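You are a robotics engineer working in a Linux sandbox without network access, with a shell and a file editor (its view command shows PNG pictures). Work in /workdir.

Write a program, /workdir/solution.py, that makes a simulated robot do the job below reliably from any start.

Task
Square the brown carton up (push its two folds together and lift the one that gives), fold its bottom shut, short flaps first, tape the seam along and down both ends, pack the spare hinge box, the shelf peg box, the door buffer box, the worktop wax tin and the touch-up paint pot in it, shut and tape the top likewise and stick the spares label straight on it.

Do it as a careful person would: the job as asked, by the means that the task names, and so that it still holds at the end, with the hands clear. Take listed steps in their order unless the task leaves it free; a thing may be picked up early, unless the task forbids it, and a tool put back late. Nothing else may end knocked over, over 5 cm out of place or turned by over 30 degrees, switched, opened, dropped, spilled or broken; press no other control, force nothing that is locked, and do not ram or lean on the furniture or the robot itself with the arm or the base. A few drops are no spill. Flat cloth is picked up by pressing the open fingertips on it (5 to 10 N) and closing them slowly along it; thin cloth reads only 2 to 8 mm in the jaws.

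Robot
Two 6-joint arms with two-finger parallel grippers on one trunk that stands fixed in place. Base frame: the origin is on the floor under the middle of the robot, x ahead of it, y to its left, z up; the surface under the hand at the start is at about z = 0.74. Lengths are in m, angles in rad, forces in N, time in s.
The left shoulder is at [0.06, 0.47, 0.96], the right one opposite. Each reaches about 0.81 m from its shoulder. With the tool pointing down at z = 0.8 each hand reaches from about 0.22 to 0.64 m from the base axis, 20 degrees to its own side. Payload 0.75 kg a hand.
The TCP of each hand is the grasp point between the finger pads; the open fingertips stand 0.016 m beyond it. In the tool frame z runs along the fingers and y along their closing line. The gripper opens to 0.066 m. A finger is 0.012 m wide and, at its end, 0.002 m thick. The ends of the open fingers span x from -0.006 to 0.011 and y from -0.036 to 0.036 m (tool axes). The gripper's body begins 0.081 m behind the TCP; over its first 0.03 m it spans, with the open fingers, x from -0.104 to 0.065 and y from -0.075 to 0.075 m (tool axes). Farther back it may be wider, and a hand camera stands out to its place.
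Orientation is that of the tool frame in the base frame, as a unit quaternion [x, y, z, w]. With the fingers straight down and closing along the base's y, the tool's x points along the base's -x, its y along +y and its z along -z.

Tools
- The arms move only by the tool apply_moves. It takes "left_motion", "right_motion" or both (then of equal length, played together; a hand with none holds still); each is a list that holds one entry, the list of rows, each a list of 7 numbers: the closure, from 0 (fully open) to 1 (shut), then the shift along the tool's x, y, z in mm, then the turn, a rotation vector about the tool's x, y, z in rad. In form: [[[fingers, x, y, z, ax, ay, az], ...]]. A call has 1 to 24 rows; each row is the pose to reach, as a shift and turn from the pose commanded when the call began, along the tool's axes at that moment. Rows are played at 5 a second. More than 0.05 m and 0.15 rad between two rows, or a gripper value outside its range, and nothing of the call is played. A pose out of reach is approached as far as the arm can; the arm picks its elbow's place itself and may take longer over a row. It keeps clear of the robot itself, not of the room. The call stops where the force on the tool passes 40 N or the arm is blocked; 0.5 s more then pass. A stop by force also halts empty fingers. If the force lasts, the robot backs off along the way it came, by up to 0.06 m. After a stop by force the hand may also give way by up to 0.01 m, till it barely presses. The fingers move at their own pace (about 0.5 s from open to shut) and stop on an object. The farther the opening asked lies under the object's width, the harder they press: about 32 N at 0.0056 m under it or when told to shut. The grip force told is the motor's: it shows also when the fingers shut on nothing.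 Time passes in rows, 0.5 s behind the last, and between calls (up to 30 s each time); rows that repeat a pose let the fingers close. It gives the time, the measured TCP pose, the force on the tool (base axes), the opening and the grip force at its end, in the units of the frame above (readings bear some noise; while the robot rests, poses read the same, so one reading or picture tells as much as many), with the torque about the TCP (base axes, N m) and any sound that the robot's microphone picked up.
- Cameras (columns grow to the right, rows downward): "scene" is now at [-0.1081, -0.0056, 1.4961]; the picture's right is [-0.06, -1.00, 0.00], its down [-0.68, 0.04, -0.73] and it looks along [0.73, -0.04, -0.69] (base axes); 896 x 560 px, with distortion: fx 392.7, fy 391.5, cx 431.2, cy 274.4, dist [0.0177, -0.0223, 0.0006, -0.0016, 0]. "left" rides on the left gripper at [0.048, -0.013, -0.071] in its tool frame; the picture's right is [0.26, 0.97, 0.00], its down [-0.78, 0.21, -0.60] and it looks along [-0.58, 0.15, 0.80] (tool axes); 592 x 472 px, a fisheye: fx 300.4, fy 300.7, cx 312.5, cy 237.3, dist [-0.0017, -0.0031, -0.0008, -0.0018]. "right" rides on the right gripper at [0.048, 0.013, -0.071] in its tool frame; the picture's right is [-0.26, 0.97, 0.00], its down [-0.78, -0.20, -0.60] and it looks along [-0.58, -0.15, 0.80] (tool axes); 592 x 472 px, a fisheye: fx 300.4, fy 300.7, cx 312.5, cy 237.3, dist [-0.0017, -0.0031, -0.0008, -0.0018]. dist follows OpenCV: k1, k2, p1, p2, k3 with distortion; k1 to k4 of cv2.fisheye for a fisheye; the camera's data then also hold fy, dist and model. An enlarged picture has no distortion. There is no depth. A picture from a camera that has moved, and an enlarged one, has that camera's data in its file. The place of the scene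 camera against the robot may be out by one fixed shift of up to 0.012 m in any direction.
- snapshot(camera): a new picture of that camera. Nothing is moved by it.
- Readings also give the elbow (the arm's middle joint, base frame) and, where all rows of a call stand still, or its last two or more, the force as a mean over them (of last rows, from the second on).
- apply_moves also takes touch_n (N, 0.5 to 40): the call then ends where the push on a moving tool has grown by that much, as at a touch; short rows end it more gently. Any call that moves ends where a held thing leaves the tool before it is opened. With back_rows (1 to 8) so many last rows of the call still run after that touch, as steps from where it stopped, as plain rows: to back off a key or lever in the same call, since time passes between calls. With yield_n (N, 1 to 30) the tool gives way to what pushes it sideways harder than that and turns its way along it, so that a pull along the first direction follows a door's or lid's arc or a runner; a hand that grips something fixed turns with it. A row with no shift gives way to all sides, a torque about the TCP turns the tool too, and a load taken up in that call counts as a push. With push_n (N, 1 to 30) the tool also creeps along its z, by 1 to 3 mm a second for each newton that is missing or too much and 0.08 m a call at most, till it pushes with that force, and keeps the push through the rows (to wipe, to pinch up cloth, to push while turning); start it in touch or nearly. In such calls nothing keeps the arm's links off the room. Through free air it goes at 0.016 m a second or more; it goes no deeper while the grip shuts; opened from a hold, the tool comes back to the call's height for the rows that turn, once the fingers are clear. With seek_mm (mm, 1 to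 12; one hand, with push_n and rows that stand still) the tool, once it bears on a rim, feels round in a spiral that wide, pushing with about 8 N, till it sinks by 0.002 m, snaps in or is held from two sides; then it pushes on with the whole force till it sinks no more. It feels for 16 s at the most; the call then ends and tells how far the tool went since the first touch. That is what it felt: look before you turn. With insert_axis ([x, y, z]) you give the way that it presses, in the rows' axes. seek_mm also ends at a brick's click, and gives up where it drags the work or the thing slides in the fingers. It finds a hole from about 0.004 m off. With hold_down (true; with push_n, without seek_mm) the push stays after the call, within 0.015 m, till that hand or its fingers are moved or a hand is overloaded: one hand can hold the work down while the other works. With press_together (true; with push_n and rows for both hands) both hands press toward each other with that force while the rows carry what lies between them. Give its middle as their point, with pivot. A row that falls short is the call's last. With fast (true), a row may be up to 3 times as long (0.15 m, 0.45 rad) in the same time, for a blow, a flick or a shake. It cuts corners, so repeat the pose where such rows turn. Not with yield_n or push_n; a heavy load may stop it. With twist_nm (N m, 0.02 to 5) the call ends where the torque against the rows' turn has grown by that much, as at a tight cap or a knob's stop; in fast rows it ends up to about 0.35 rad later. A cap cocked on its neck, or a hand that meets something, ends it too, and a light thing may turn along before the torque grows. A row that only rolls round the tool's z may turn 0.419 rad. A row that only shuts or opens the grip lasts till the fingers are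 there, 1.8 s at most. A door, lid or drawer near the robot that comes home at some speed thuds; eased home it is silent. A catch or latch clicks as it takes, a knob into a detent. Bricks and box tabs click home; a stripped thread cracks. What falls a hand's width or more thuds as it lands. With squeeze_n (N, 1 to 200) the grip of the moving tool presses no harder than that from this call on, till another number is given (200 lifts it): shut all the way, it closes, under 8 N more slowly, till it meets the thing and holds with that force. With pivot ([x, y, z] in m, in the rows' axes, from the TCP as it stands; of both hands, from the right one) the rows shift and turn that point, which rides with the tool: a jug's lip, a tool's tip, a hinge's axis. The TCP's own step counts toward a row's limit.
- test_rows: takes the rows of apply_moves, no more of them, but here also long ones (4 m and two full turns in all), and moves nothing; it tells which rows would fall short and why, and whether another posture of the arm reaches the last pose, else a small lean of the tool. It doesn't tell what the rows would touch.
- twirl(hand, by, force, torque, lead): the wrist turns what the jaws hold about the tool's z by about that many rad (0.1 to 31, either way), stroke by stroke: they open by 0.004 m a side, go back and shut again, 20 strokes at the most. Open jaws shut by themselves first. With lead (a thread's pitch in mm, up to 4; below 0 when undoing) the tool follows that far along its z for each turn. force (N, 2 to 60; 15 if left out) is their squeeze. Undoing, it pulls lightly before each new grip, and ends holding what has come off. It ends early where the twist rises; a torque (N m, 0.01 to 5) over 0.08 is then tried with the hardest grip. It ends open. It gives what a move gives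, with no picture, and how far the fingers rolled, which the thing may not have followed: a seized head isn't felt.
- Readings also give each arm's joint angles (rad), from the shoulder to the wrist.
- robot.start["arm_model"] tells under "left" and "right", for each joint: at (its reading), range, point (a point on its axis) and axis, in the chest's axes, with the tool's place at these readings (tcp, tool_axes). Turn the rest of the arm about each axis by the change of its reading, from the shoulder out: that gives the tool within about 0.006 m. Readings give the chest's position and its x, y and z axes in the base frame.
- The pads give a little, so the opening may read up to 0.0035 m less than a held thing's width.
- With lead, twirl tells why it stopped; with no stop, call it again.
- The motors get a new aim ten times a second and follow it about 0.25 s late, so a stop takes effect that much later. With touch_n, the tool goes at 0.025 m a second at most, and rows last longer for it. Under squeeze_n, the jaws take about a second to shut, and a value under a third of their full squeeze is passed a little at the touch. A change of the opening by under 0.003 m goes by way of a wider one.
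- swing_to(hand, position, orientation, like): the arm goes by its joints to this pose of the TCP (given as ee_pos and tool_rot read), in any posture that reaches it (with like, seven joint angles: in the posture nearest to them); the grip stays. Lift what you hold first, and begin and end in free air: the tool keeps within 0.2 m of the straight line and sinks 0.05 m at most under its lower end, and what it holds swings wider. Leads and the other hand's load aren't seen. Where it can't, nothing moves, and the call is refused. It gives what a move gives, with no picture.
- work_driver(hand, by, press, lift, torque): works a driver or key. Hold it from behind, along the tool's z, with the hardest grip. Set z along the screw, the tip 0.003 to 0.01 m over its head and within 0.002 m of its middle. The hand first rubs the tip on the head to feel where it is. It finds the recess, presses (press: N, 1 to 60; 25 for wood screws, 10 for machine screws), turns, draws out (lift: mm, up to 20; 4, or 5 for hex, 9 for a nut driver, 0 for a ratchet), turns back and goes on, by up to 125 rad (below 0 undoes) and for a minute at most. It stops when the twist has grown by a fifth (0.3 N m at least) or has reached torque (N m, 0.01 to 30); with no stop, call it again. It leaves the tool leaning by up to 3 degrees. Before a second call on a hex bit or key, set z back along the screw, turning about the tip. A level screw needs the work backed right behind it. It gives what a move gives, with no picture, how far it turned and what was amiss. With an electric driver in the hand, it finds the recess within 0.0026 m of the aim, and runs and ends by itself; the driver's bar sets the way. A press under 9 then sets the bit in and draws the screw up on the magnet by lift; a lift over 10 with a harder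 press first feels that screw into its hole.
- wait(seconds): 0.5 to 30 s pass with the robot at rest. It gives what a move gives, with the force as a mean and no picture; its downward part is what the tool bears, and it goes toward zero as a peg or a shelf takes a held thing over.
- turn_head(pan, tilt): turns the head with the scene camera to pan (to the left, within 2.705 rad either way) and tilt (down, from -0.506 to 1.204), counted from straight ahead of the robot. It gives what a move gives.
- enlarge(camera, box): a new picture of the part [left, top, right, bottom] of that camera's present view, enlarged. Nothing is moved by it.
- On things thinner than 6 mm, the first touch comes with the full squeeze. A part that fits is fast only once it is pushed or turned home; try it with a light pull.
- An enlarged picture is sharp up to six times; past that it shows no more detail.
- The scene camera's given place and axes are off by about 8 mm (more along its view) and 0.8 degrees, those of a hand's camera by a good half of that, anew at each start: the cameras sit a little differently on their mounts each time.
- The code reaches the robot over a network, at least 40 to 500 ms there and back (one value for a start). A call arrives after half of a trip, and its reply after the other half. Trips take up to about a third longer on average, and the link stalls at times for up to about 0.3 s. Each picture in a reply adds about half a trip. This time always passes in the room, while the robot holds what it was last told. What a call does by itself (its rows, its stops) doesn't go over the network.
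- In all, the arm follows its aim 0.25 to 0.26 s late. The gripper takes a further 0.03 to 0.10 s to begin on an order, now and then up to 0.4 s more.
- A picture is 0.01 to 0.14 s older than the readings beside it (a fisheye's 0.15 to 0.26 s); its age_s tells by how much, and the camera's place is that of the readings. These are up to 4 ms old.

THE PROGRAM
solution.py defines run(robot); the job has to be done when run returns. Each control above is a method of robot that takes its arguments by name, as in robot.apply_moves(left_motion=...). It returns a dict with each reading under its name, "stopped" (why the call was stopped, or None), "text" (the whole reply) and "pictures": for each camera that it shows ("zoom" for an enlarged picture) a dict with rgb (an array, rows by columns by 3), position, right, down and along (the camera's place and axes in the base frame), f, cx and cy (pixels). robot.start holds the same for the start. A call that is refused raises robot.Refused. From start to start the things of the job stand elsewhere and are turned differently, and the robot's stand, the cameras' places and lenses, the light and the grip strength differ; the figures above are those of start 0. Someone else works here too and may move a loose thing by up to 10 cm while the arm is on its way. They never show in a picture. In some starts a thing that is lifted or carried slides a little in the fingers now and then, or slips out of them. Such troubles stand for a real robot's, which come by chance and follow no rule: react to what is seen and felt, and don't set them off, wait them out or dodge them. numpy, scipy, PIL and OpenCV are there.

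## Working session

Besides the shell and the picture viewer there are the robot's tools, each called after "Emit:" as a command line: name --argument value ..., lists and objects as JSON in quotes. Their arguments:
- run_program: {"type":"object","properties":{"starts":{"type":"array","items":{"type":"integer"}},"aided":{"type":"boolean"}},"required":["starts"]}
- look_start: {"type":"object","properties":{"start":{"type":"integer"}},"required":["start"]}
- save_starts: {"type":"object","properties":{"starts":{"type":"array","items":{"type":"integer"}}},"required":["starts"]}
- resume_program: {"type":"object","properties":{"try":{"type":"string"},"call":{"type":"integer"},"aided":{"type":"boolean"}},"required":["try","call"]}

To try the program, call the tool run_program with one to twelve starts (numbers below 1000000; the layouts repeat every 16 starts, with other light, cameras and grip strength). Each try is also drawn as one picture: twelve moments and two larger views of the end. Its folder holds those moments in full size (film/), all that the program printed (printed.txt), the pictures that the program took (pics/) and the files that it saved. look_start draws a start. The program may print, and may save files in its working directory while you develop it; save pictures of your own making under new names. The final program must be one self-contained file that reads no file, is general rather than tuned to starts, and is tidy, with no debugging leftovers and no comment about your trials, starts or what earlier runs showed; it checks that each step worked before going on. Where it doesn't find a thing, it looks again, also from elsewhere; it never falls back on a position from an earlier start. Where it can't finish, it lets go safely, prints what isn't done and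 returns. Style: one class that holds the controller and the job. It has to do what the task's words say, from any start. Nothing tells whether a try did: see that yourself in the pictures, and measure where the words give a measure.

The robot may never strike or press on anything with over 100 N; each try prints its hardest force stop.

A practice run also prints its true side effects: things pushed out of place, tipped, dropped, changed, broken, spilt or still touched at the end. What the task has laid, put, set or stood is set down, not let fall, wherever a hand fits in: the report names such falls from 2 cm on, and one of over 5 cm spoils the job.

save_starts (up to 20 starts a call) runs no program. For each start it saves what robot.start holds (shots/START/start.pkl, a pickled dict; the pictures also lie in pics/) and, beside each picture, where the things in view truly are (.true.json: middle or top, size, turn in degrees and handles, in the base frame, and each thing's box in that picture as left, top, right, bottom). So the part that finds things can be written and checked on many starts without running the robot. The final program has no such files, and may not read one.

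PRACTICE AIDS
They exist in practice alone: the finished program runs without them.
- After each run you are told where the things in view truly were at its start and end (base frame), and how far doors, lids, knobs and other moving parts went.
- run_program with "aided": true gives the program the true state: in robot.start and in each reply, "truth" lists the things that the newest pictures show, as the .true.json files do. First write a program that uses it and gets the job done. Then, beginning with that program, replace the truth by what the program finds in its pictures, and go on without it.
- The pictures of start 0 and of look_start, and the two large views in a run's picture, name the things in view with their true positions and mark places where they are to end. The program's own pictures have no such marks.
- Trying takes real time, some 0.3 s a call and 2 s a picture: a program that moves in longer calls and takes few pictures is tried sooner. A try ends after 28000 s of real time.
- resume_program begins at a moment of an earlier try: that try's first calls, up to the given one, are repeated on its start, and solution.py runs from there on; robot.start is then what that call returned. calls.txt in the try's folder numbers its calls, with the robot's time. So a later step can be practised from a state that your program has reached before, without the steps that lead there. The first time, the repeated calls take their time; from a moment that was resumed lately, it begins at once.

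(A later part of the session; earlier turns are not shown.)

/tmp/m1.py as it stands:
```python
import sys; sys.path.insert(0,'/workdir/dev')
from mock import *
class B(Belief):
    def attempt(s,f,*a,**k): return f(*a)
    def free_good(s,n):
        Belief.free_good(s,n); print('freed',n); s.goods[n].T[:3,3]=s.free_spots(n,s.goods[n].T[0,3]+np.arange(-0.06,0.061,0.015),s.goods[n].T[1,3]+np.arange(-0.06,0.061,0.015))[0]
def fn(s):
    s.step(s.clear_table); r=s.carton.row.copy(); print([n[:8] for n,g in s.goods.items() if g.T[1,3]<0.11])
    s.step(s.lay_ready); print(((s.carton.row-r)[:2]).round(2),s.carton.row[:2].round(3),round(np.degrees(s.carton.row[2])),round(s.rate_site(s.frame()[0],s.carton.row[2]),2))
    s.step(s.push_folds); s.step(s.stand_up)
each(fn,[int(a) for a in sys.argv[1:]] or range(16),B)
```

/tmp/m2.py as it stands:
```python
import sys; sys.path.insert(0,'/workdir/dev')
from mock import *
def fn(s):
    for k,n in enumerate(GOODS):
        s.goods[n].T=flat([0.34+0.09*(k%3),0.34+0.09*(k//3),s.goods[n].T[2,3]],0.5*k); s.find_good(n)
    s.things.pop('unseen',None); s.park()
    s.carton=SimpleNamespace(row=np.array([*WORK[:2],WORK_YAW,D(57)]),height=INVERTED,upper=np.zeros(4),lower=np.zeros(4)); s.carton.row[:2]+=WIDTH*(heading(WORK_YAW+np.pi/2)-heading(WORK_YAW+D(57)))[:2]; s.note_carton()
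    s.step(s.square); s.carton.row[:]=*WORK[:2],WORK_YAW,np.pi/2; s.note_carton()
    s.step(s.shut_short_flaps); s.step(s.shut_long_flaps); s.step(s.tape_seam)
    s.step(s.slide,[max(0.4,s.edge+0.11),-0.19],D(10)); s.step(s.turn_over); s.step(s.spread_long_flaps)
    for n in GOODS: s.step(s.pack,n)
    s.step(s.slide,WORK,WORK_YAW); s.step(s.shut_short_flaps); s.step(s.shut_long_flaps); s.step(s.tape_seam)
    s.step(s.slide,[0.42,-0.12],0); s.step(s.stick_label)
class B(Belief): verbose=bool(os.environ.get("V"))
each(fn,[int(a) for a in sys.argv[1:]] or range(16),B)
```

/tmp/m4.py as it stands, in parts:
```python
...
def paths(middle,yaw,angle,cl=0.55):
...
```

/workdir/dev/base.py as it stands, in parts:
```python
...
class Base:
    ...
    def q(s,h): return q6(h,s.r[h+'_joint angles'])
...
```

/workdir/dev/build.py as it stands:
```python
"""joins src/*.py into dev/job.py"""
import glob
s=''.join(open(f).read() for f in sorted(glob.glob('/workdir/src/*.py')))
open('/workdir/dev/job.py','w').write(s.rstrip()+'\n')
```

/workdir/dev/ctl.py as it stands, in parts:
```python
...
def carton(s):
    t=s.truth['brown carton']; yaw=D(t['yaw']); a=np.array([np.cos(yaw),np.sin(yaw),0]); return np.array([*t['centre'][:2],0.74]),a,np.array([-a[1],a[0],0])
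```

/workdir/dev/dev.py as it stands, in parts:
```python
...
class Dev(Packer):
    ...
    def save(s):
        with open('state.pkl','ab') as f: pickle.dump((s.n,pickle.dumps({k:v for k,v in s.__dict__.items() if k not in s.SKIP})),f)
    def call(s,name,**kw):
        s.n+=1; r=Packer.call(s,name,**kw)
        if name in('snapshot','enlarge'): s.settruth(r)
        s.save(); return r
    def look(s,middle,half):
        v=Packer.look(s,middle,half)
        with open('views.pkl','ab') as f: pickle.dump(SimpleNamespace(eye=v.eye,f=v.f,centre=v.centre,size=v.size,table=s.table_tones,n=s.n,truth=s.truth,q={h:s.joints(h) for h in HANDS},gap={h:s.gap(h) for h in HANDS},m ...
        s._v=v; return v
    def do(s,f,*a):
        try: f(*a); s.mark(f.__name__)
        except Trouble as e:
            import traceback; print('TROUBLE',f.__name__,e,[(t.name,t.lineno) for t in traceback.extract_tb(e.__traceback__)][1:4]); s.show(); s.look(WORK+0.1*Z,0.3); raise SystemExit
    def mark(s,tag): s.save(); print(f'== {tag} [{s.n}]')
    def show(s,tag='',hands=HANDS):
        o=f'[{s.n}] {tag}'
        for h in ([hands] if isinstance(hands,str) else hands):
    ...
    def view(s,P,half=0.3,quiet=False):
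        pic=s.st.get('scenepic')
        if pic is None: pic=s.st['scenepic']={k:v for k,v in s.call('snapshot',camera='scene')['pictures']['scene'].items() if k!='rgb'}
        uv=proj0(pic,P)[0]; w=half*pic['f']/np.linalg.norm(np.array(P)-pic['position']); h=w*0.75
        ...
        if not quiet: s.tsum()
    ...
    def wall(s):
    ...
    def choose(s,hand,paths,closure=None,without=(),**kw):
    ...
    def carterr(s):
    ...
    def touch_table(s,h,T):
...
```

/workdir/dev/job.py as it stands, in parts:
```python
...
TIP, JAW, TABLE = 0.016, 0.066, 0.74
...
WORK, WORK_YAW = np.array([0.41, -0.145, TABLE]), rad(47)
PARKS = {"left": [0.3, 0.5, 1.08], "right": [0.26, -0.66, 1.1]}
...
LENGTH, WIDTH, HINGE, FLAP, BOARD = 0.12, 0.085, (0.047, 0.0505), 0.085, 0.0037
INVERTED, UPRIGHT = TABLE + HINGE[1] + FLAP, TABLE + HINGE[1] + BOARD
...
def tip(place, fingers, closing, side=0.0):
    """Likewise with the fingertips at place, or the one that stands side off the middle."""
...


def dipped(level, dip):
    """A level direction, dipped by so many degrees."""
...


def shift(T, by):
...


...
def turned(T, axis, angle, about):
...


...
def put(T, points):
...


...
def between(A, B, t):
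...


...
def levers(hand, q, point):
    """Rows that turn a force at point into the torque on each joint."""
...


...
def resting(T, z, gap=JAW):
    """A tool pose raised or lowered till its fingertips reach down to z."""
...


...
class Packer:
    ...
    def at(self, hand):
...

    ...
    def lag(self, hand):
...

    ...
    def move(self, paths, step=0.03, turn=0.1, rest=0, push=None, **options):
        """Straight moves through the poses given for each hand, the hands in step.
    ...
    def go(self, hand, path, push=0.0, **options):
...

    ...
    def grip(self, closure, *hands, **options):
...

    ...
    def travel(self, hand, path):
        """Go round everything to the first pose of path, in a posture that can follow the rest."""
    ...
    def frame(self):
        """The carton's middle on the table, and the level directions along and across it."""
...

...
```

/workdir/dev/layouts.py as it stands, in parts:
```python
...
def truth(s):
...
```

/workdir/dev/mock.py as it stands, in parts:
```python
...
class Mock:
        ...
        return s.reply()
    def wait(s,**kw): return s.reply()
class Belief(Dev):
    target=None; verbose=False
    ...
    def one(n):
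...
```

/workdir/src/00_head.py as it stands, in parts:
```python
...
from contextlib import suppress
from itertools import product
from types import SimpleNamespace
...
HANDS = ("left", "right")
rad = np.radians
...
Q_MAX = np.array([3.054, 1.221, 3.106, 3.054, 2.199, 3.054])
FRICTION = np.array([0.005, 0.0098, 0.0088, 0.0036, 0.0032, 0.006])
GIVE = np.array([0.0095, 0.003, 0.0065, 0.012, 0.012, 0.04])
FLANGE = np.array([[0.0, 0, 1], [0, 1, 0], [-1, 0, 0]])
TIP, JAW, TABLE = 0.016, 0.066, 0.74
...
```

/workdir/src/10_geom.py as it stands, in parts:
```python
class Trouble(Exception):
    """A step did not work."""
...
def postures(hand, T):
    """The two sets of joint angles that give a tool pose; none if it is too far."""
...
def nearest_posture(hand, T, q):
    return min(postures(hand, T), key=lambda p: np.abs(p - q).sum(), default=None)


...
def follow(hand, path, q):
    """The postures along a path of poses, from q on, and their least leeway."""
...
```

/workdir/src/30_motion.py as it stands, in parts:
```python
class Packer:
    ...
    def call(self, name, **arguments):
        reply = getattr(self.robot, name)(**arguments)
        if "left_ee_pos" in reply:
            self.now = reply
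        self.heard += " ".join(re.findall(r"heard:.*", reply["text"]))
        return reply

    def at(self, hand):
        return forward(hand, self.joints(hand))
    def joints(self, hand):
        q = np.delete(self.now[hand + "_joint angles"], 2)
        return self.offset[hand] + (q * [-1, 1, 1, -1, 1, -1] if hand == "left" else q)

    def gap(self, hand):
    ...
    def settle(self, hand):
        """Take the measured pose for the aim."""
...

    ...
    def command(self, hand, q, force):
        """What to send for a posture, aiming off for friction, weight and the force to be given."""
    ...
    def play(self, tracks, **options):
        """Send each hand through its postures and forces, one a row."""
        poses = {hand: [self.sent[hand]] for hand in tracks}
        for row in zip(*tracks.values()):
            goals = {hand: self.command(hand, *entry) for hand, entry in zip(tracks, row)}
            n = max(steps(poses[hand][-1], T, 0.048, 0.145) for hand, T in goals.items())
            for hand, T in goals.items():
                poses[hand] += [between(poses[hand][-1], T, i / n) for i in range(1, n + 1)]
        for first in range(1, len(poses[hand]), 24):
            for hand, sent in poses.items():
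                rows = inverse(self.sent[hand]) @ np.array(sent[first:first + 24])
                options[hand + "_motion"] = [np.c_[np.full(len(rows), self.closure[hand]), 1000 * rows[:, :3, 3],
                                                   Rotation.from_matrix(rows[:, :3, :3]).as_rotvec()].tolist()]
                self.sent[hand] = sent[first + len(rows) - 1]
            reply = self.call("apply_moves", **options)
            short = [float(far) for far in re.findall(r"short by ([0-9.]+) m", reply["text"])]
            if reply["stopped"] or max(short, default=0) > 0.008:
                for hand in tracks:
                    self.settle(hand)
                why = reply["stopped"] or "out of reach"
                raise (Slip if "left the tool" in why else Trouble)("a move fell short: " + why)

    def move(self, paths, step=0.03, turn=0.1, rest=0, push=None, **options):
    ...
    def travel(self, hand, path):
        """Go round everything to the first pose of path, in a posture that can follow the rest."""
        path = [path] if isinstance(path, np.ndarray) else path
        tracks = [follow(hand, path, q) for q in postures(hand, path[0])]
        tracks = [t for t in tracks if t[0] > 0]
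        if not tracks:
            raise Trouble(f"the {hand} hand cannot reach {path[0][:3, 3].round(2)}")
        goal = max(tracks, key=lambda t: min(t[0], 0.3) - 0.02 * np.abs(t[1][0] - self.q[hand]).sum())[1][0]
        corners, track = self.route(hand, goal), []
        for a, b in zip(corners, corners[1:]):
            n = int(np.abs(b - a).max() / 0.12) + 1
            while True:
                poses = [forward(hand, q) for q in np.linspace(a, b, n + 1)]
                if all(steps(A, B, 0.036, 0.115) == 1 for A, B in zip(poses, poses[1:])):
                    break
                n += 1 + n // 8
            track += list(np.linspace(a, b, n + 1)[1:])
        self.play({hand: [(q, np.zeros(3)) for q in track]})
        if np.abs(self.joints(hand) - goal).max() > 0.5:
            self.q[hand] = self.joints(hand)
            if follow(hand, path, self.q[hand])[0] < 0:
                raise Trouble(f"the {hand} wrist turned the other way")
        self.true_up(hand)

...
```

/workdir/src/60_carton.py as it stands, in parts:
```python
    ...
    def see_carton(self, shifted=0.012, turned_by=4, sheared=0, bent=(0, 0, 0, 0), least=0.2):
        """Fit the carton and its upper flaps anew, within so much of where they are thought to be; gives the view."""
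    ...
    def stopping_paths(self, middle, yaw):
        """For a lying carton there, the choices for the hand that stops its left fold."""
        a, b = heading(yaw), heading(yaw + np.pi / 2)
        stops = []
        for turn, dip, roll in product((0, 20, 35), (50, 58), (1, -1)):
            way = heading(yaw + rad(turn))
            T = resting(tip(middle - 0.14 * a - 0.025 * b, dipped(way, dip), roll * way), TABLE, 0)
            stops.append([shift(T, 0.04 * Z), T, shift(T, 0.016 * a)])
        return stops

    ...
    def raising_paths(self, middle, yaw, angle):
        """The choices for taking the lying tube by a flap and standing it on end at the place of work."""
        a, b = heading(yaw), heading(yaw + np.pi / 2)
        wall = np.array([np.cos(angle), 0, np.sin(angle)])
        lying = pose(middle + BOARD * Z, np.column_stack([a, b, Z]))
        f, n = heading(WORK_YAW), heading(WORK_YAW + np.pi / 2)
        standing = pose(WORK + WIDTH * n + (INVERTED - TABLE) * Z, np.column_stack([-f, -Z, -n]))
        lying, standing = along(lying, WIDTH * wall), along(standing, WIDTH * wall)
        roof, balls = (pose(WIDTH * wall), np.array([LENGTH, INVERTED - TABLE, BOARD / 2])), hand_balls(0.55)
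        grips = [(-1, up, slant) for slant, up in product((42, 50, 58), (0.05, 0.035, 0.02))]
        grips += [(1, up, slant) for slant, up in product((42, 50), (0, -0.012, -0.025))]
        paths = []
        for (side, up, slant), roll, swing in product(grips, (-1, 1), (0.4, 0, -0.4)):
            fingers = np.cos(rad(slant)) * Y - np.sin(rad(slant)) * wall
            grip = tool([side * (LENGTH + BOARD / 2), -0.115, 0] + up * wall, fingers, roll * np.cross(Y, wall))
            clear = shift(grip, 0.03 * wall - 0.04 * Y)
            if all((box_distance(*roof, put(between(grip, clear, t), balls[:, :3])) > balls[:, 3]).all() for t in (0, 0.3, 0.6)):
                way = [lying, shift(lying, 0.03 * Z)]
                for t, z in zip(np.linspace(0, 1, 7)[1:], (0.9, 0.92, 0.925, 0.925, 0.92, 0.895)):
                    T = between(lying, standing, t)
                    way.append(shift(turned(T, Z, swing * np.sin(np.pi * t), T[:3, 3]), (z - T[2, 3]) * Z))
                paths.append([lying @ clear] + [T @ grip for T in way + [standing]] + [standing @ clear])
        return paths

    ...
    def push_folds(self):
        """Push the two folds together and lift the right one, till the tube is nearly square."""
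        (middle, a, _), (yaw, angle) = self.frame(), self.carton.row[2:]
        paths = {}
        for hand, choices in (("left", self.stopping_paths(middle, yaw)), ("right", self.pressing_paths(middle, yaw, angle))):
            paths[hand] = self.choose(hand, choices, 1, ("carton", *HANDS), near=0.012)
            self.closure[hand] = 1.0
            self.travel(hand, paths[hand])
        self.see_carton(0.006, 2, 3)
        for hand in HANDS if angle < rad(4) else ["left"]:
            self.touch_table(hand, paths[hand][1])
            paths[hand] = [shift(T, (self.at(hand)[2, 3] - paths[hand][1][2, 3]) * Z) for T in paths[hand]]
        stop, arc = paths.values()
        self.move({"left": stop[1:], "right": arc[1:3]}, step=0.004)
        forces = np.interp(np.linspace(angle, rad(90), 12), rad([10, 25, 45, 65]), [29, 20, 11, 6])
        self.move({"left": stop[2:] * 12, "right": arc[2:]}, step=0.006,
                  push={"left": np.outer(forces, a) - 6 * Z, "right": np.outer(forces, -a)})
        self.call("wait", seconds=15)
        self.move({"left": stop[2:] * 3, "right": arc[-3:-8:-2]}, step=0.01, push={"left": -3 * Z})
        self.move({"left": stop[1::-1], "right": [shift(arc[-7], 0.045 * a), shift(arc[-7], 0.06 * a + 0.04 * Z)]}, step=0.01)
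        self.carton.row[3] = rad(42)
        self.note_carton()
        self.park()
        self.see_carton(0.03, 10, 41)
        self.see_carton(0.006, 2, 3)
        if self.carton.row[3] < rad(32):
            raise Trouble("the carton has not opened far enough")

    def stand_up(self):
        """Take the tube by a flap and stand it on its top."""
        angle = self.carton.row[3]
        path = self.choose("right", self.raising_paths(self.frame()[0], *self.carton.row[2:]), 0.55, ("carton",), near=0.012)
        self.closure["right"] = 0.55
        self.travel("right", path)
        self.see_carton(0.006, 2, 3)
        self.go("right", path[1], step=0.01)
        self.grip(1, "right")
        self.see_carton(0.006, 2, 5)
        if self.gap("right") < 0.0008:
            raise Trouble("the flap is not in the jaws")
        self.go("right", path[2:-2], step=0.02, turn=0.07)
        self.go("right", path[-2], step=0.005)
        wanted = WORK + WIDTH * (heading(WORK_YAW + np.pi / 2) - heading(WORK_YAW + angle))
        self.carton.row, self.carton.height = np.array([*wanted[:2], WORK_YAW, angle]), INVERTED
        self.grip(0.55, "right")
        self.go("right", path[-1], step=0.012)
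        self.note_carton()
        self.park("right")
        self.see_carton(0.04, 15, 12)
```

```bash
cd /workdir; grep -n "def q7" -A2 dev/kin.py | cut -c1-200; python3 - <<'E'
p='src/10_geom.py'; s=open(p).read()
s=s.replace('''    return min(postures(hand, T), key=lambda p: np.abs(p - q).sum(), default=None)''','''    """The posture for a tool pose with the wrist bent the same way as in q, if there is one."""
    return (postures(hand, T) or [None, None])[int(q[4] < 0)]''')
open(p,'w').write(s)
p='src/00_head.py'; s=open(p).read()
s=s.replace("from itertools import product","from itertools import groupby, product")
s=s.replace("FRICTION = np","MIRROR = {\"left\": np.array([-1, 1, 1, -1, 1, -1]), \"right\": np.ones(6)}\nFRICTION = np")
open(p,'w').write(s)
p='src/30_motion.py'; s=open(p).read()
s=s.replace('''        reply = getattr(self.robot, name)(**arguments)
''','''        try:
            reply = getattr(self.robot, name)(**arguments)
        except self.robot.Refused as refusal:
            for hand in HANDS:
                self.settle(hand)
            raise Trouble(f"the robot refuses: {refusal}") from None
''')
s=s.replace('''        q = np.delete(self.now[hand + "_joint angles"], 2)
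        return self.offset[hand] + (q * [-1, 1, 1, -1, 1, -1] if hand == "left" else q)
''','''        return self.offset[hand] + MIRROR[hand] * np.delete(self.now[hand + "_joint angles"], 2)
''')
s=s.replace('''            reply = self.call("apply_moves", **options)
            short = [float(far) for far in re.findall(r"short by ([0-9.]+) m", reply["text"])]
            if reply["stopped"] or max(short, default=0) > 0.008:
                for hand in tracks:
                    self.settle(hand)
                why = reply["stopped"] or "out of reach"
                raise (Slip if "left the tool" in why else Trouble)("a move fell short: " + why)
''','''            self.check_move(self.call("apply_moves", **options), tracks)

    def check_move(self, reply, hands):
        short = re.findall(r"short by ([0-9.]+) m and ([0-9.]+) rad", reply["text"])
        if reply["stopped"] or any(float(far) > 0.008 or float(turn) > 0.05 for far, turn in short):
            for hand in hands:
                self.settle(hand)
            why = reply["stopped"] or "out of reach"
            raise (Slip if "left the tool" in why else Trouble)("a move fell short: " + why)

    def swing(self, hand, q):
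        """Go to a posture joint by joint, as is needed where the wrist is nearly straight."""
        T = self.sent[hand] = self.command(hand, q, np.zeros(3))
        self.check_move(self.call("swing_to", hand=hand, position=T[:3, 3].tolist(), like=np.insert(MIRROR[hand] * q, 2, 0).tolist(),
                                  orientation=Rotation.from_matrix(T[:3, :3]).as_quat().tolist()), [hand])
''')
s=s.replace('''        for a, b in zip(corners, corners[1:]):
            n = int(np.abs(b - a).max() / 0.12) + 1''','''        for leg, (a, b) in enumerate(zip(corners, corners[1:]), 1):
            n = int(np.abs(b - a).max() / 0.12) + 1''')
s=s.replace('''            track += list(np.linspace(a, b, n + 1)[1:])
        self.play({hand: [(q, np.zeros(3)) for q in track]})
        if np.abs(self.joints(hand) - goal).max() > 0.5:
            self.q[hand] = self.joints(hand)
            if follow(hand, path, self.q[hand])[0] < 0:
                raise Trouble(f"the {hand} wrist turned the other way")
''','''            track += [(leg * (abs(q[4]) < 0.24), q) for q in np.linspace(a, b, n + 1)[1:]]
        for straight, part in groupby(track, lambda entry: entry[0]):
            rows = [(q, np.zeros(3)) for _, q in part]
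            if straight:
                self.swing(hand, rows[-1][0])
            else:
                self.play({hand: rows})
        if np.abs(self.joints(hand) - goal).max() > 0.5:
            self.settle(hand)
            raise Trouble(f"the {hand} wrist turned the other way")
''')
open(p,'w').write(s)
p='dev/mock.py'; s=open(p).read()
s=s.replace("    def wait(s,**kw): return s.reply()","    def wait(s,**kw): return s.reply()\n    def swing_to(s,**kw): s.rows+=4; return s.reply()")
open(p,'w').write(s)
E
python3 dev/lint.py; export OMP_NUM_THREADS=1; time python3 /tmp/m1.py 2>&1 | cut -c1-220; python3 /tmp/m2.py 13 7 3 0 2>&1 | cut -c1-300
```

```text
14:def q7(hand,q):
15-    q=np.array(q,float)
16-    if hand=='left': q[[0,3,5]]*=-1
 0 26s [] | [0.03 0.1 ] [ 0.45 -0.11] -72 0.62 | ok 89 693
 1 12s [] | [0.07 0.01] [ 0.45 -0.09] -80 1.0 | ok 48 418
 2 8s [] | [0.01 0.05] [ 0.47 -0.09] -80 1.0 | ok 79 610
 3 7s [] | [0.04 0.  ] [ 0.49 -0.13] -80 1.0 | ok 75 618
 4 9s [] | [0.09 0.17] [ 0.47 -0.13] -72 1.0 | ok 121 910
 5 15s [] | [0.08 0.04] [ 0.45 -0.09] -80 0.84 | ok 75 585
 6 8s [] | [0.09 0.1 ] [ 0.47 -0.13] -80 1.0 | ok 110 867
 7 21s [] | [0.08 0.08] [ 0.43 -0.18] -80 0.79 | ok 103 775
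 8 13s [] | [0.04 0.1 ] [ 0.49 -0.09] -80 0.99 | ok 107 778
 9 7s [] | [0.11 0.07] [ 0.47 -0.11] -80 1.0 | ok 77 601
10 20s [] | [0.01 0.02] [ 0.43 -0.09] -72 1.0 | ok 78 624
11 8s [] | lay_ready {'room': 0.053} | [-0.03  0.02] [ 0.49 -0.13] -80 1.0 | ok 80 632
12 11s freed spare hinge box | [] | [0.1  0.08] [ 0.45 -0.13] -80 0.91 | ok 118 1016
13 5s [] | [-0.02  0.01] [ 0.47 -0.13] -80 1.0 | ok 78 599
14 6s [] | [ 0.04 -0.03] [ 0.47 -0.13] -80 1.0 | ok 67 547
15 24s clear_table {'room': 0.04} | [] | [0.1 0.1] [ 0.43 -0.13] -72 0.74 | ok 108 846
13 18s shut_short_flaps {'room': 0.038} | pack {'room': 0.039} | stick_label {'label feeder': -0.01} | ok 442 3984
 7 24s shut_short_flaps {'room': 0.038} | stick_label {'label feeder': -0.008} | ok 453 4056
 3 19s shut_short_flaps {'room': 0.038} | stick_label {'label feeder': -0.01} | ok 426 3876
 0 21s shut_short_flaps {'room': 0.038} | stick_label {'trunk': -0.0, 'label feeder': -0.008} | ok 443 4002
real	1m50.695s
user	3m16.215s
sys	0m0.552s
```

```bash
cd /workdir; grep "==" runs/075_start13/printed.txt; cat > solution.py <<'E'
import sys; sys.path.insert(0,'/workdir/dev')
from dev import *
def run(robot):
    s=Dev(robot,('075_start13',225))
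    s.do(s.lay_ready); s.do(s.push_folds); s.do(s.stand_up); s.do(s.square); s.do(s.shut_short_flaps)
E
```

```text
== lay_ready [225]
```

Emit:
resume_program --try "075_start13" --call 225 --aided true

```text
start 13: the program ran to its end; ended at 508 s after 25 calls; force stops 0; side effects: spares carton is still touched; spares carton left is still touched; spares carton right is still touched; picture: runs/088_start13/film.png
truly, at the start (base frame, m): brown carton middle [0.487, -0.142, 0.742], turned -112.0 degrees; spare hinge box middle [0.392, 0.192, 0.757], turned 100.0 degrees; brown carton inside top [0.445, -0.126, 0.828], turned -112.0 degrees; shelf peg box middle [0.338, 0.027, 0.753], turned -52.0 degrees; door buffer box middle [0.494, 0.179, 0.755], turned -62.0 degrees; worktop wax tin middle [0.37, 0.286, 0.753], turned -118.0 degrees; touch-up paint pot middle [0.48, 0.069, 0.765], turned -167.0 degrees; spares label middle [0.609, 0.121, 0.815], turned -94.0 degrees; brown carton left bottom flap middle [0.416, -0.076, 0.749], turned to 0.0 degrees (shut 90.0, open 0.0); brown carton front bottom flap middle [0.399, -0.107, 0.742], turned to 0.0 degrees (shut 90.0, open 0.0); brown carton back bottom flap middle [0.337, -0.265, 0.752], turned to 0.0 degrees (shut 90.0, open 0.0); brown carton left wall middle [0.499, -0.109, 0.749], turned to 2.0 degrees (shut 90.0, open 0.0); label feeder middle [0.635, 0.119, 0.777], turned -94.0 degrees; brown carton back wall middle [0.424, -0.3, 0.752], turned to 178.0 degrees (shut 90.0, open 0.0); brown carton left top flap middle [0.583, -0.143, 0.749], turned to 0.0 degrees (shut 90.0, open 0.0); brown carton front top flap middle [0.574, -0.177, 0.742], turned to 0.0 degrees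 (shut 90.0, open 0.0)
truly, at the end (base frame, m): brown carton middle [0.468, -0.129, 0.742], turned -79.0 degrees; spare hinge box middle [0.392, 0.192, 0.757], turned 100.0 degrees; brown carton inside top [0.424, -0.138, 0.829], turned -79.0 degrees; shelf peg box middle [0.46, 0.38, 0.753], turned -134.0 degrees; door buffer box middle [0.494, 0.179, 0.755], turned -62.0 degrees; worktop wax tin middle [0.37, 0.286, 0.753], turned -118.0 degrees; touch-up paint pot middle [0.561, 0.278, 0.765], turned -169.0 degrees; spares label middle [0.609, 0.121, 0.815], turned -94.0 degrees; brown carton left wall middle [0.461, -0.095, 0.754], turned to 5.1 degrees (shut 90.0, open 0.0); brown carton right wall middle [0.508, -0.331, 0.751], turned to 5.1 degrees (shut 90.0, open 0.0); brown carton right bottom flap middle [0.42, -0.348, 0.751], turned to 0.1 degrees (shut 90.0, open 0.0); brown carton left bottom flap middle [0.373, -0.112, 0.754], turned to 0.0 degrees (shut 90.0, open 0.0); brown carton back wall middle [0.501, -0.296, 0.762], turned to 174.9 degrees (shut 90.0, open 0.0); brown carton back bottom flap middle [0.409, -0.314, 0.762], turned to 0.0 degrees (shut 90.0, open 0.0); brown carton front bottom flap middle [0.376, -0.148, 0.742], turned to 0.1 degrees (shut 90.0, open 0.0); brown carton left top flap middle [0.55, -0.077, 0.754], turned to 0.0 degrees (shut 90.0, open 0.0)
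truly, parts that move: brown carton left bottom flap turns from 90 (shut) to 0 (open) degrees: 0 at the start, 0 to 0 on the way, 0 at the end; brown carton front bottom flap turns from 90 (shut) to 0 (open) degrees: 0 at the start, 0 to 0.1 on the way, 0.1 at the end; brown carton back bottom flap turns from 90 (shut) to 0 (open) degrees: 0 at the start, 0 to 0 on the way, 0 at the end; brown carton left wall turns from 90 (shut) to 0 (open) degrees: 2 at the start, 2 to 5.1 on the way, 5.1 at the end; brown carton back wall turns from 90 (shut) to 0 (open) degrees: 178 at the start, 174.9 to 178 on the way, 174.9 at the end; brown carton left top flap turns from 90 (shut) to 0 (open) degrees: 0 at the start, 0 to 0 on the way, 0 at the end; brown carton front top flap turns from 90 (shut) to 0 (open) degrees: 0 at the start, 0 to 0.1 on the way, 0.1 at the end; brown carton right wall turns from 90 (shut) to 0 (open) degrees: 2 at the start, 2 to 5.1 on the way, 5.1 at the end
[226] C 0.471 -0.123 -90 2 f0.38 e-3,-0,-1 wNone t0
[227] C 0.471 -0.123 -90 2 f0.40 e-3,-0,-1 wNone t0
[230] C 0.471 -0.123 -90 2 f0.37 e-3,-0,-1 w2.0 t0
[236] C 0.465 -0.129 -78 2 f0.39 e-2,-1,0 wNone t0
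[237] C 0.464 -0.129 -78 2 f0.39 e-3,-1,0 wNone t0
== lay_ready [237]
[243] C 0.465 -0.128 -78 2 f0.38 e-2,-0,-0 w2.0 t0
[245] touch left [0.41 0.01] z 0.3 lag 4.2 F [-2.  3.  2.]
[247] touch right [ 0.5  -0.44] z 1.4 lag 5.2 F [-8. -1.  9.]
TROUBLE push_folds a move fell short: stopped in row 13 (right hand): the arm was blocked; the commanded pose is now the measured one [('push_folds', 1354), ('move', 693), ('play', 658)]
[249]  | l [ 0.415 -0.006  0.756] e[0. 0. 0.] 0.0d F[-1.  2.  0.] g0.0 | r [ 0.491 -0.431  0.766] e[0. 0. 0.] 0.0d F[-1.  0. -0.] g0.1 // stopped in row 13 (right hand): the arm was blocked; the commanded pose is now the measured one
```

```bash
cd /workdir; cat > solution.py <<'E'
import sys; sys.path.insert(0,'/workdir/dev')
from dev import *
def run(robot):
    s=Dev(robot,('088_start13',237)); V=[0.45,-0.2,0.78]; m,a,b=s.frame()
    s.grip(1,'right','left'); P={}
    for h,x,w,dip in (('left',-0.14,a,54),('right',0.308,-a,74)):
        c=[resting(tip(m+x*a-0.03*b,dipped(w,dip),r*a),TABLE,0) for r in (1,-1)]
        P[h]=s.choose(h,[[shift(T,0.04*Z),T] for T in c],1,('carton',)); s.travel(h,P[h]); s.touch_table(h,P[h][1])
        P[h]=shift(P[h][1],(s.at(h)[2,3]-P[h][1][2,3])*Z); s.go(h,P[h],step=0.004)
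    L,R=shift(P['left'],0.016*a),shift(P['right'],-0.016*a); s.move({'left':L,'right':R},step=0.004)
    def sh(t):
        s.view(V,0.28,True); c=s.truth['brown carton']; off=[round(1000*np.linalg.norm(s.sent[h][:3,3]-s.now[h+'_ee_pos'])) for h in HANDS]
        print(s.n,t,'wall',s.wall(),c['tilt'],'L',(s.lag('left')*1000).round(),np.round(s.now['left_ft_force']),'R',(s.lag('right')*1000).round(),np.round(s.now['right_ft_force']),off)
    for F,z in ((10,0),(10,0.008),(13,0.008),(16,0.008),(19,0.008),(22,0.008),(24,0.008),(24,0.02),(26,0.02),(28,0.02),(30,0.02)):
        s.move({'left':L,'right':shift(R,z*Z-(0.17-np.sqrt(0.17**2-z*z))*a)},push={'left':F*a-5*Z,'right':-F*a},step=0.004,rest=2); sh((F,z))
E
```

```text
(no output)
```

Emit:
resume_program --try "088_start13" --call 237 --aided true

```text
start 13: the program crashed; ended at 528 s after 36 calls; force stops 0; side effects: spares carton is still touched; spares carton right is still touched; picture: runs/089_start13/film.png
truly, at the start (base frame, m): brown carton middle [0.487, -0.142, 0.742], turned -112.0 degrees; spare hinge box middle [0.392, 0.192, 0.757], turned 100.0 degrees; brown carton inside top [0.445, -0.126, 0.828], turned -112.0 degrees; shelf peg box middle [0.338, 0.027, 0.753], turned -52.0 degrees; door buffer box middle [0.494, 0.179, 0.755], turned -62.0 degrees; worktop wax tin middle [0.37, 0.286, 0.753], turned -118.0 degrees; touch-up paint pot middle [0.48, 0.069, 0.765], turned -167.0 degrees; spares label middle [0.609, 0.121, 0.815], turned -94.0 degrees; brown carton left bottom flap middle [0.416, -0.076, 0.749], turned to 0.0 degrees (shut 90.0, open 0.0); brown carton front bottom flap middle [0.399, -0.107, 0.742], turned to 0.0 degrees (shut 90.0, open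 0.0); brown carton back bottom flap middle [0.337, -0.265, 0.752], turned to 0.0 degrees (shut 90.0, open 0.0); brown carton left wall middle [0.499, -0.109, 0.749], turned to 2.0 degrees (shut 90.0, open 0.0); label feeder middle [0.635, 0.119, 0.777], turned -94.0 degrees; brown carton back wall middle [0.424, -0.3, 0.752], turned to 178.0 degrees (shut 90.0, open 0.0); brown carton left top flap middle [0.583, -0.143, 0.749], turned to 0.0 degrees (shut 90.0, open 0.0); brown carton front top flap middle [0.574, -0.177, 0.742], turned to 0.0 degrees (shut 90.0, open 0.0)
truly, at the end (base frame, m): brown carton middle [0.466, -0.132, 0.744], turned -79.0 degrees; spare hinge box middle [0.392, 0.192, 0.757], turned 100.0 degrees; brown carton inside top [0.422, -0.139, 0.831], turned -79.0 degrees; shelf peg box middle [0.46, 0.38, 0.753], turned -134.0 degrees; door buffer box middle [0.494, 0.179, 0.755], turned -62.0 degrees; worktop wax tin middle [0.37, 0.286, 0.753], turned -118.0 degrees; touch-up paint pot middle [0.561, 0.278, 0.765], turned -169.0 degrees; spares label middle [0.609, 0.121, 0.815], turned -94.0 degrees; brown carton right wall middle [0.506, -0.332, 0.756], turned to 5.2 degrees (shut 90.0, open 0.0); brown carton left wall middle [0.459, -0.097, 0.755], turned to 5.2 degrees (shut 90.0, open 0.0); brown carton right bottom flap middle [0.418, -0.35, 0.756], turned to 0.1 degrees (shut 90.0, open 0.0); brown carton left bottom flap middle [0.37, -0.114, 0.755], turned to 0.0 degrees (shut 90.0, open 0.0); brown carton back wall middle [0.499, -0.297, 0.767], turned to 174.8 degrees (shut 90.0, open 0.0); brown carton back bottom flap middle [0.407, -0.316, 0.767], turned to 0.0 degrees (shut 90.0, open 0.0); brown carton front bottom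 flap middle [0.374, -0.15, 0.744], turned to 0.1 degrees (shut 90.0, open 0.0); brown carton left top flap middle [0.547, -0.079, 0.755], turned to 0.0 degrees (shut 90.0, open 0.0)
truly, parts that move: brown carton left bottom flap turns from 90 (shut) to 0 (open) degrees: 0 at the start, 0 to 0 on the way, 0 at the end; brown carton front bottom flap turns from 90 (shut) to 0 (open) degrees: 0 at the start, 0 to 0.1 on the way, 0.1 at the end; brown carton back bottom flap turns from 90 (shut) to 0 (open) degrees: 0 at the start, 0 to 0 on the way, 0 at the end; brown carton left wall turns from 90 (shut) to 0 (open) degrees: 2 at the start, 2 to 8.1 on the way, 5.2 at the end; brown carton back wall turns from 90 (shut) to 0 (open) degrees: 178 at the start, 171.9 to 178 on the way, 174.8 at the end; brown carton left top flap turns from 90 (shut) to 0 (open) degrees: 0 at the start, 0 to 0 on the way, 0 at the end; brown carton front top flap turns from 90 (shut) to 0 (open) degrees: 0 at the start, 0 to 0.1 on the way, 0.1 at the end; brown carton right wall turns from 90 (shut) to 0 (open) degrees: 2 at the start, 2 to 8.1 on the way, 5.2 at the end
[244] touch left [0.4  0.01] z -0.1 lag 3.8 F [-2.  4.  4.]
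[249] touch right [ 0.5  -0.44] z 0.4 lag 4.5 F [-8. -2. 13.]
254 (10, 0) wall 2.0 0 L [-1. -2.  1.] [-2. 11.  5.] R [-2.  1.  1.] [ 4. -8.  1.] [22, 25]
256 (10, 0.008) wall 2.0 1 L [-1. -3.  0.] [-3. 10.  3.] R [-6.  0. -4.] [ 3. -8. -2.] [22, 27]
258 (13, 0.008) wall 2.0 1 L [-0. -3. -1.] [-4. 12.  4.] R [-5.  0. -2.] [  5. -10.  -1.] [28, 33]
260 (16, 0.008) wall 2.0 1 L [-1. -3.  0.] [-4. 15.  2.] R [-5.  0. -2.] [  4. -12.  -1.] [33, 39]
262 (19, 0.008) wall 2.0 1 L [-0. -4.  1.] [-5. 17.  2.] R [-5. -0. -1.] [  5. -15.  -1.] [39, 45]
264 (22, 0.008) wall 3.9 0 L [ 1. -4.  1.] [-5. 20.  1.] R [-6. -1. -1.] [  5. -19.  -0.] [44, 51]
266 (24, 0.008) wall 4.1 0 L [ 1. -4.  1.] [-6. 22.  2.] R [-6. -2. -0.] [  7. -19.  -0.] [48, 55]
268 (24, 0.02) wall 7.7 0 L [ 1. -4.  0.] [-6. 20.  2.] R [-7. -2. -2.] [  4. -19.  -1.] [48, 56]
270 (26, 0.02) wall 7.8 0 L [ 1. -4.  1.] [-6. 22.  2.] R [-7. -1. -2.] [  5. -21.   0.] [52, 60]
272 (28, 0.02) wall 8.1 0 L [ 2. -5.  2.] [-8. 25.  3.] R [-7. -2. -1.] [  6. -23.   1.] [55, 64]
Traceback (most recent call last):
  File "solution.py", line 15, in run
    s.move({'left':L,'right':shift(R,z*Z-(0.17-np.sqrt(0.17**2-z*z))*a)},push={'left':F*a-5*Z,'right':-F*a},step=0.004,rest=2); sh((F,z))
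    ~~~~~~^^^^^^^^^^^^^^^^^^^^^^^^^^^^^^^^^^^^^^^^^^^^^^^^^^^^^^^^^^^^^^^^^^^^^^^^^^^^^^^^^^^^^^^^^^^^^^^^^^^^^^^^^^^^^^^^^^^^
  File "/workdir/dev/job.py", line 693, in move
    self.play({h: t[1:] + t[-1:] * rest for h, t in tracks.items()}, **options)
    ~~~~~~~~~^^^^^^^^^^^^^^^^^^^^^^^^^^^^^^^^^^^^^^^^^^^^^^^^^^^^^^^^^^^^^^^^^^
  File "/workdir/dev/job.py", line 658, in play
    self.check_move(self.call("apply_moves", **options), tracks)
    ~~~~~~~~~~~~~~~^^^^^^^^^^^^^^^^^^^^^^^^^^^^^^^^^^^^^^^^^^^^^
  File "/workdir/dev/job.py", line 666, in check_move
    raise (Slip if "left the tool" in why else Trouble)("a move fell short: " + why)
job.Trouble: a move fell short: stopped in row 3 (right hand): the arm was blocked; the commanded pose is now the measured one
```

```bash
cd /workdir; python3 - <<'E'
p='src/60_carton.py'; s=open(p).read()
s=s.replace('''        forces = np.interp(np.linspace(angle, rad(90), 12), rad([10, 25, 45, 65]), [29, 20, 11, 6])
''','''        softness = max(GIVE @ (levers(hand, self.q[hand], put(self.aim[hand], TIP * Z)) @ a) ** 2 for hand in HANDS)
        forces = np.interp(np.linspace(angle, rad(90), 12), rad([14, 28, 45, 65]), [min(27, FARTHEST_LEAD / softness), 19, 11, 6])
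''')
s=s.replace("- 0.025 * b","- 0.035 * b")
open(p,'w').write(s)
p='src/00_head.py'; s=open(p).read()
s=s.replace("FLANGE = np","FARTHEST_LEAD = 0.057\nFLANGE = np")
open(p,'w').write(s)
E
cat > solution.py <<'E'
import sys; sys.path.insert(0,'/workdir/dev')
from dev import *
def run(robot):
    s=Dev(robot,('088_start13',237))
    s.do(s.push_folds); s.do(s.stand_up); s.do(s.square); s.do(s.shut_short_flaps)
E
```

```text
(no output)
```

Emit:
resume_program --try "088_start13" --call 237 --aided true

```text
start 13: the program ran to its end; ended at 780 s after 107 calls; force stops 0; side effects: none; picture: runs/090_start13/film.png
truly, at the start (base frame, m): brown carton middle [0.487, -0.142, 0.742], turned -112.0 degrees; spare hinge box middle [0.392, 0.192, 0.757], turned 100.0 degrees; brown carton inside top [0.445, -0.126, 0.828], turned -112.0 degrees; shelf peg box middle [0.338, 0.027, 0.753], turned -52.0 degrees; door buffer box middle [0.494, 0.179, 0.755], turned -62.0 degrees; worktop wax tin middle [0.37, 0.286, 0.753], turned -118.0 degrees; touch-up paint pot middle [0.48, 0.069, 0.765], turned -167.0 degrees; spares label middle [0.609, 0.121, 0.815], turned -94.0 degrees; brown carton left bottom flap middle [0.416, -0.076, 0.749], turned to 0.0 degrees (shut 90.0, open 0.0); brown carton front bottom flap middle [0.399, -0.107, 0.742], turned to 0.0 degrees (shut 90.0, open 0.0); brown carton back bottom flap middle [0.337, -0.265, 0.752], turned to 0.0 degrees (shut 90.0, open 0.0); brown carton left wall middle [0.499, -0.109, 0.749], turned to 2.0 degrees (shut 90.0, open 0.0); label feeder middle [0.635, 0.119, 0.777], turned -94.0 degrees; brown carton back wall middle [0.424, -0.3, 0.752], turned to 178.0 degrees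 (shut 90.0, open 0.0); brown carton left top flap middle [0.583, -0.143, 0.749], turned to 0.0 degrees (shut 90.0, open 0.0); brown carton front top flap middle [0.574, -0.177, 0.742], turned to 0.0 degrees (shut 90.0, open 0.0)
truly, at the end (base frame, m): brown carton middle [0.3, 0.016, 0.876], turned 178.0 degrees; spare hinge box middle [0.392, 0.192, 0.757], turned 100.0 degrees; brown carton inside top [0.297, -0.07, 0.921], turned 178.0 degrees; shelf peg box middle [0.46, 0.38, 0.753], turned -134.0 degrees; door buffer box middle [0.494, 0.179, 0.755], turned -62.0 degrees; worktop wax tin middle [0.37, 0.286, 0.753], turned -118.0 degrees; touch-up paint pot middle [0.561, 0.278, 0.765], turned -169.0 degrees; spares label middle [0.609, 0.121, 0.815], turned -94.0 degrees
truly, parts that move: brown carton left bottom flap turns from 90 (shut) to 0 (open) degrees: 0 at the start, -1.9 to 26.1 on the way, 15.8 at the end; brown carton front bottom flap turns from 90 (shut) to 0 (open) degrees: 0 at the start, -10.7 to 0.3 on the way, -1.4 at the end; brown carton back bottom flap turns from 90 (shut) to 0 (open) degrees: 0 at the start, -0.8 to 0 on the way, -0.7 at the end; brown carton left wall turns from 90 (shut) to 0 (open) degrees: 2 at the start, 2 to 118.2 on the way, 91.8 at the end; brown carton back wall turns from 90 (shut) to 0 (open) degrees: 178 at the start, 45 to 178 on the way, 88.2 at the end; brown carton left top flap turns from 90 (shut) to 0 (open) degrees: 0 at the start, 0 to 0 on the way, 0 at the end; brown carton front top flap turns from 90 (shut) to 0 (open) degrees: 0 at the start, 0 to 2.6 on the way, 0.7 at the end; brown carton back top flap turns from 90 (shut) to 0 (open) degrees: 0 at the start, -0.3 to 0 on the way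, -0.2 at the end
[243] C 0.463 -0.129 -78 2 f0.37 e-4,-1,-0 w2.0 t0
[245] touch left [0.4  0.01] z -0.0 lag 4.0 F [-2.  3.  4.]
[247] touch right [ 0.5  -0.44] z 1.2 lag 5.0 F [-5. -1.  7.]
[260] C 0.469 -0.131 -77 41 f0.36 e-1,-2,-0 wNone t0
[261] C 0.469 -0.131 -77 41 f0.36 e-1,-2,-0 wNone t0
== push_folds [261]
[264] C 0.469 -0.131 -77 40 f0.33 e-1,-2,-0 w39.6 t0
[267] C 0.470 -0.130 -78 40 f0.34 e-1,-2,0 w38.4 t0
[275] C 0.331 -0.151 34 53 f0.34 e2,-1,-0 wNone t90 |0/- 0/- 0/- 0/-1
== stand_up [275]
[277] C 0.331 -0.151 34 53 f0.33 e1,-1,-0 w54.0 t90 |0/-0 0/0 0/0 0/-1
[287] C 0.365 -0.146 34 75 f0.30 e3,-1,0 w75.1 t90 |0/-0 0/0 0/2 0/-1
[294] C 0.372 -0.135 30 86 f0.30 e4,-1,0 w86.0 t90 |0/-0 0/0 0/1 0/-1
[307] C 0.365 -0.125 24 90 f0.30 e3,-1,-0 w90.4 t90 |0/-0 0/-1 0/1 0/-1
[311] C 0.363 -0.123 25 89 f0.34 e0,0,-0 wNone t90 |-1/- 0/- 0/- -2/-
== square [311]
[314] C 0.363 -0.123 25 89 f0.34 e1,0,0 w89.6 t90 |-1/-0 0/-1 0/1 -2/-1
[343] C 0.363 -0.123 25 89 f0.00 e28,-60,27 wNone t90 |50/- -9/- 84/- 7/-
TROUBLE shut_short_flaps the carton is not as it should be [('shut_short_flaps', 1540), ('see_carton', 81), ('see_carton', 1170)]
[343]  | l [0.296 0.502 1.085] e[-3.6  2.   4.5] 2.3d F[2. 0. 1.] g66.0 | r [ 0.262 -0.662  1.099] e[ 1.7 -2.3 -0.9] 0.7d F[0. 1. 1.] g0.1
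```

```bash
cd /workdir; python3 - <<'E'
p='src/60_carton.py'; s=open(p).read()
s=s.replace('''                way = [lying, shift(lying, 0.03 * Z)]
                for t, z in zip(np.linspace(0, 1, 7)[1:], (0.9, 0.92, 0.925, 0.925, 0.92, 0.895)):
                    T = between(lying, standing, t)
                    way.append(shift(turned(T, Z, swing * np.sin(np.pi * t), T[:3, 3]), (z - T[2, 3]) * Z))
                paths.append([lying @ clear] + [T @ grip for T in way + [standing]] + [standing @ clear])
''','''                way, end = [lying, shift(lying, 0.03 * Z)], turned(standing, Z, rad(12) * (side < 0), WORK + WIDTH * n + LENGTH * f)
                for t, z in zip(np.linspace(0, 1, 7)[1:], (0.9, 0.92, 0.925, 0.925, 0.92, 0.895)):
                    T = between(lying, end, t)
                    way.append(shift(turned(T, Z, swing * np.sin(np.pi * t), T[:3, 3]), (z - T[2, 3]) * Z))
                paths.append([lying @ clear] + [T @ grip for T in way + [end]] + [end @ clear])
''')
s=s.replace('''        """The choices for taking the lying tube by a flap and standing it on end at the place of work."""''','''        """The choices for taking the lying tube by a short flap and standing it on end; hung by the left one, it opens further."""''')
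s=s.replace("        angle = self.carton.row[3]\n        path = self.choose(\"right\", self.raising","        angle = self.carton.row[3] + rad(6)\n        path = self.choose(\"right\", self.raising")
s=s.replace("self.see_carton(0.04, 15, 12)","self.see_carton(0.04, 15, 15)")
open(p,'w').write(s)
p='dev/dev.py'; s=open(p).read()
s=s.replace('''        s.save(); return r
    def look(''','''        s.save()
        if s.__class__.watch and name in('apply_moves','wait') and sys._getframe(2).f_code.co_name!='travel' and sys._getframe(1).f_code.co_name!='travel':
            now=s.now; s.view(s.__class__.watch[0],s.__class__.watch[1],True); s.now=now; fr=[sys._getframe(k) for k in range(1,6) if len(__import__('inspect').stack(0))>k]
            fr=next((f for f in fr if f.f_code.co_name not in('play','move','go','by','grip','call')),fr[-1]); s.brief(f'{fr.f_code.co_name[:6]}:{fr.f_lineno}')
        return r
    watch=None
    def brief(s,tag):
        T=s.truth; c=T.get('brown carton'); inv=s.carton.height!=UPRIGHT; names=('left','front','right','back') if inv else ('right','front','left','back')
        fl=' '.join('-' if v is None else f'{v:.0f}' for v in [T.get(f'brown carton {n} {"bottom" if inv else "top"} flap',{}).get('now') for n in names])
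        h=' '.join(f"{h[0]}{(s.lag(h)*1000).round().astype(int).tolist()}F{np.round(s.now[h+'_ft_force']).astype(int).tolist()}".replace(' ','') for h in HANDS if np.linalg.norm(s.aim[h][:3,3]-PARKS[h])>0.02)
        print(f"{s.n} {tag} {s.carterr()} [{fl}] {h}",*re.findall(r"heard:.*",s.now['text']))
    def look(''')
open(p,'w').write(s)
E
cat > solution.py <<'E'
import sys; sys.path.insert(0,'/workdir/dev')
from dev import *
def run(robot):
    s=Dev(robot,('090_start13',261))
    s.do(s.stand_up); s.do(s.square); Dev.watch=(WORK+0.15*Z,0.3); s.do(s.slide,WORK,WORK_YAW); s.do(s.shut_short_flaps)
E
```

```text
(no output)
```

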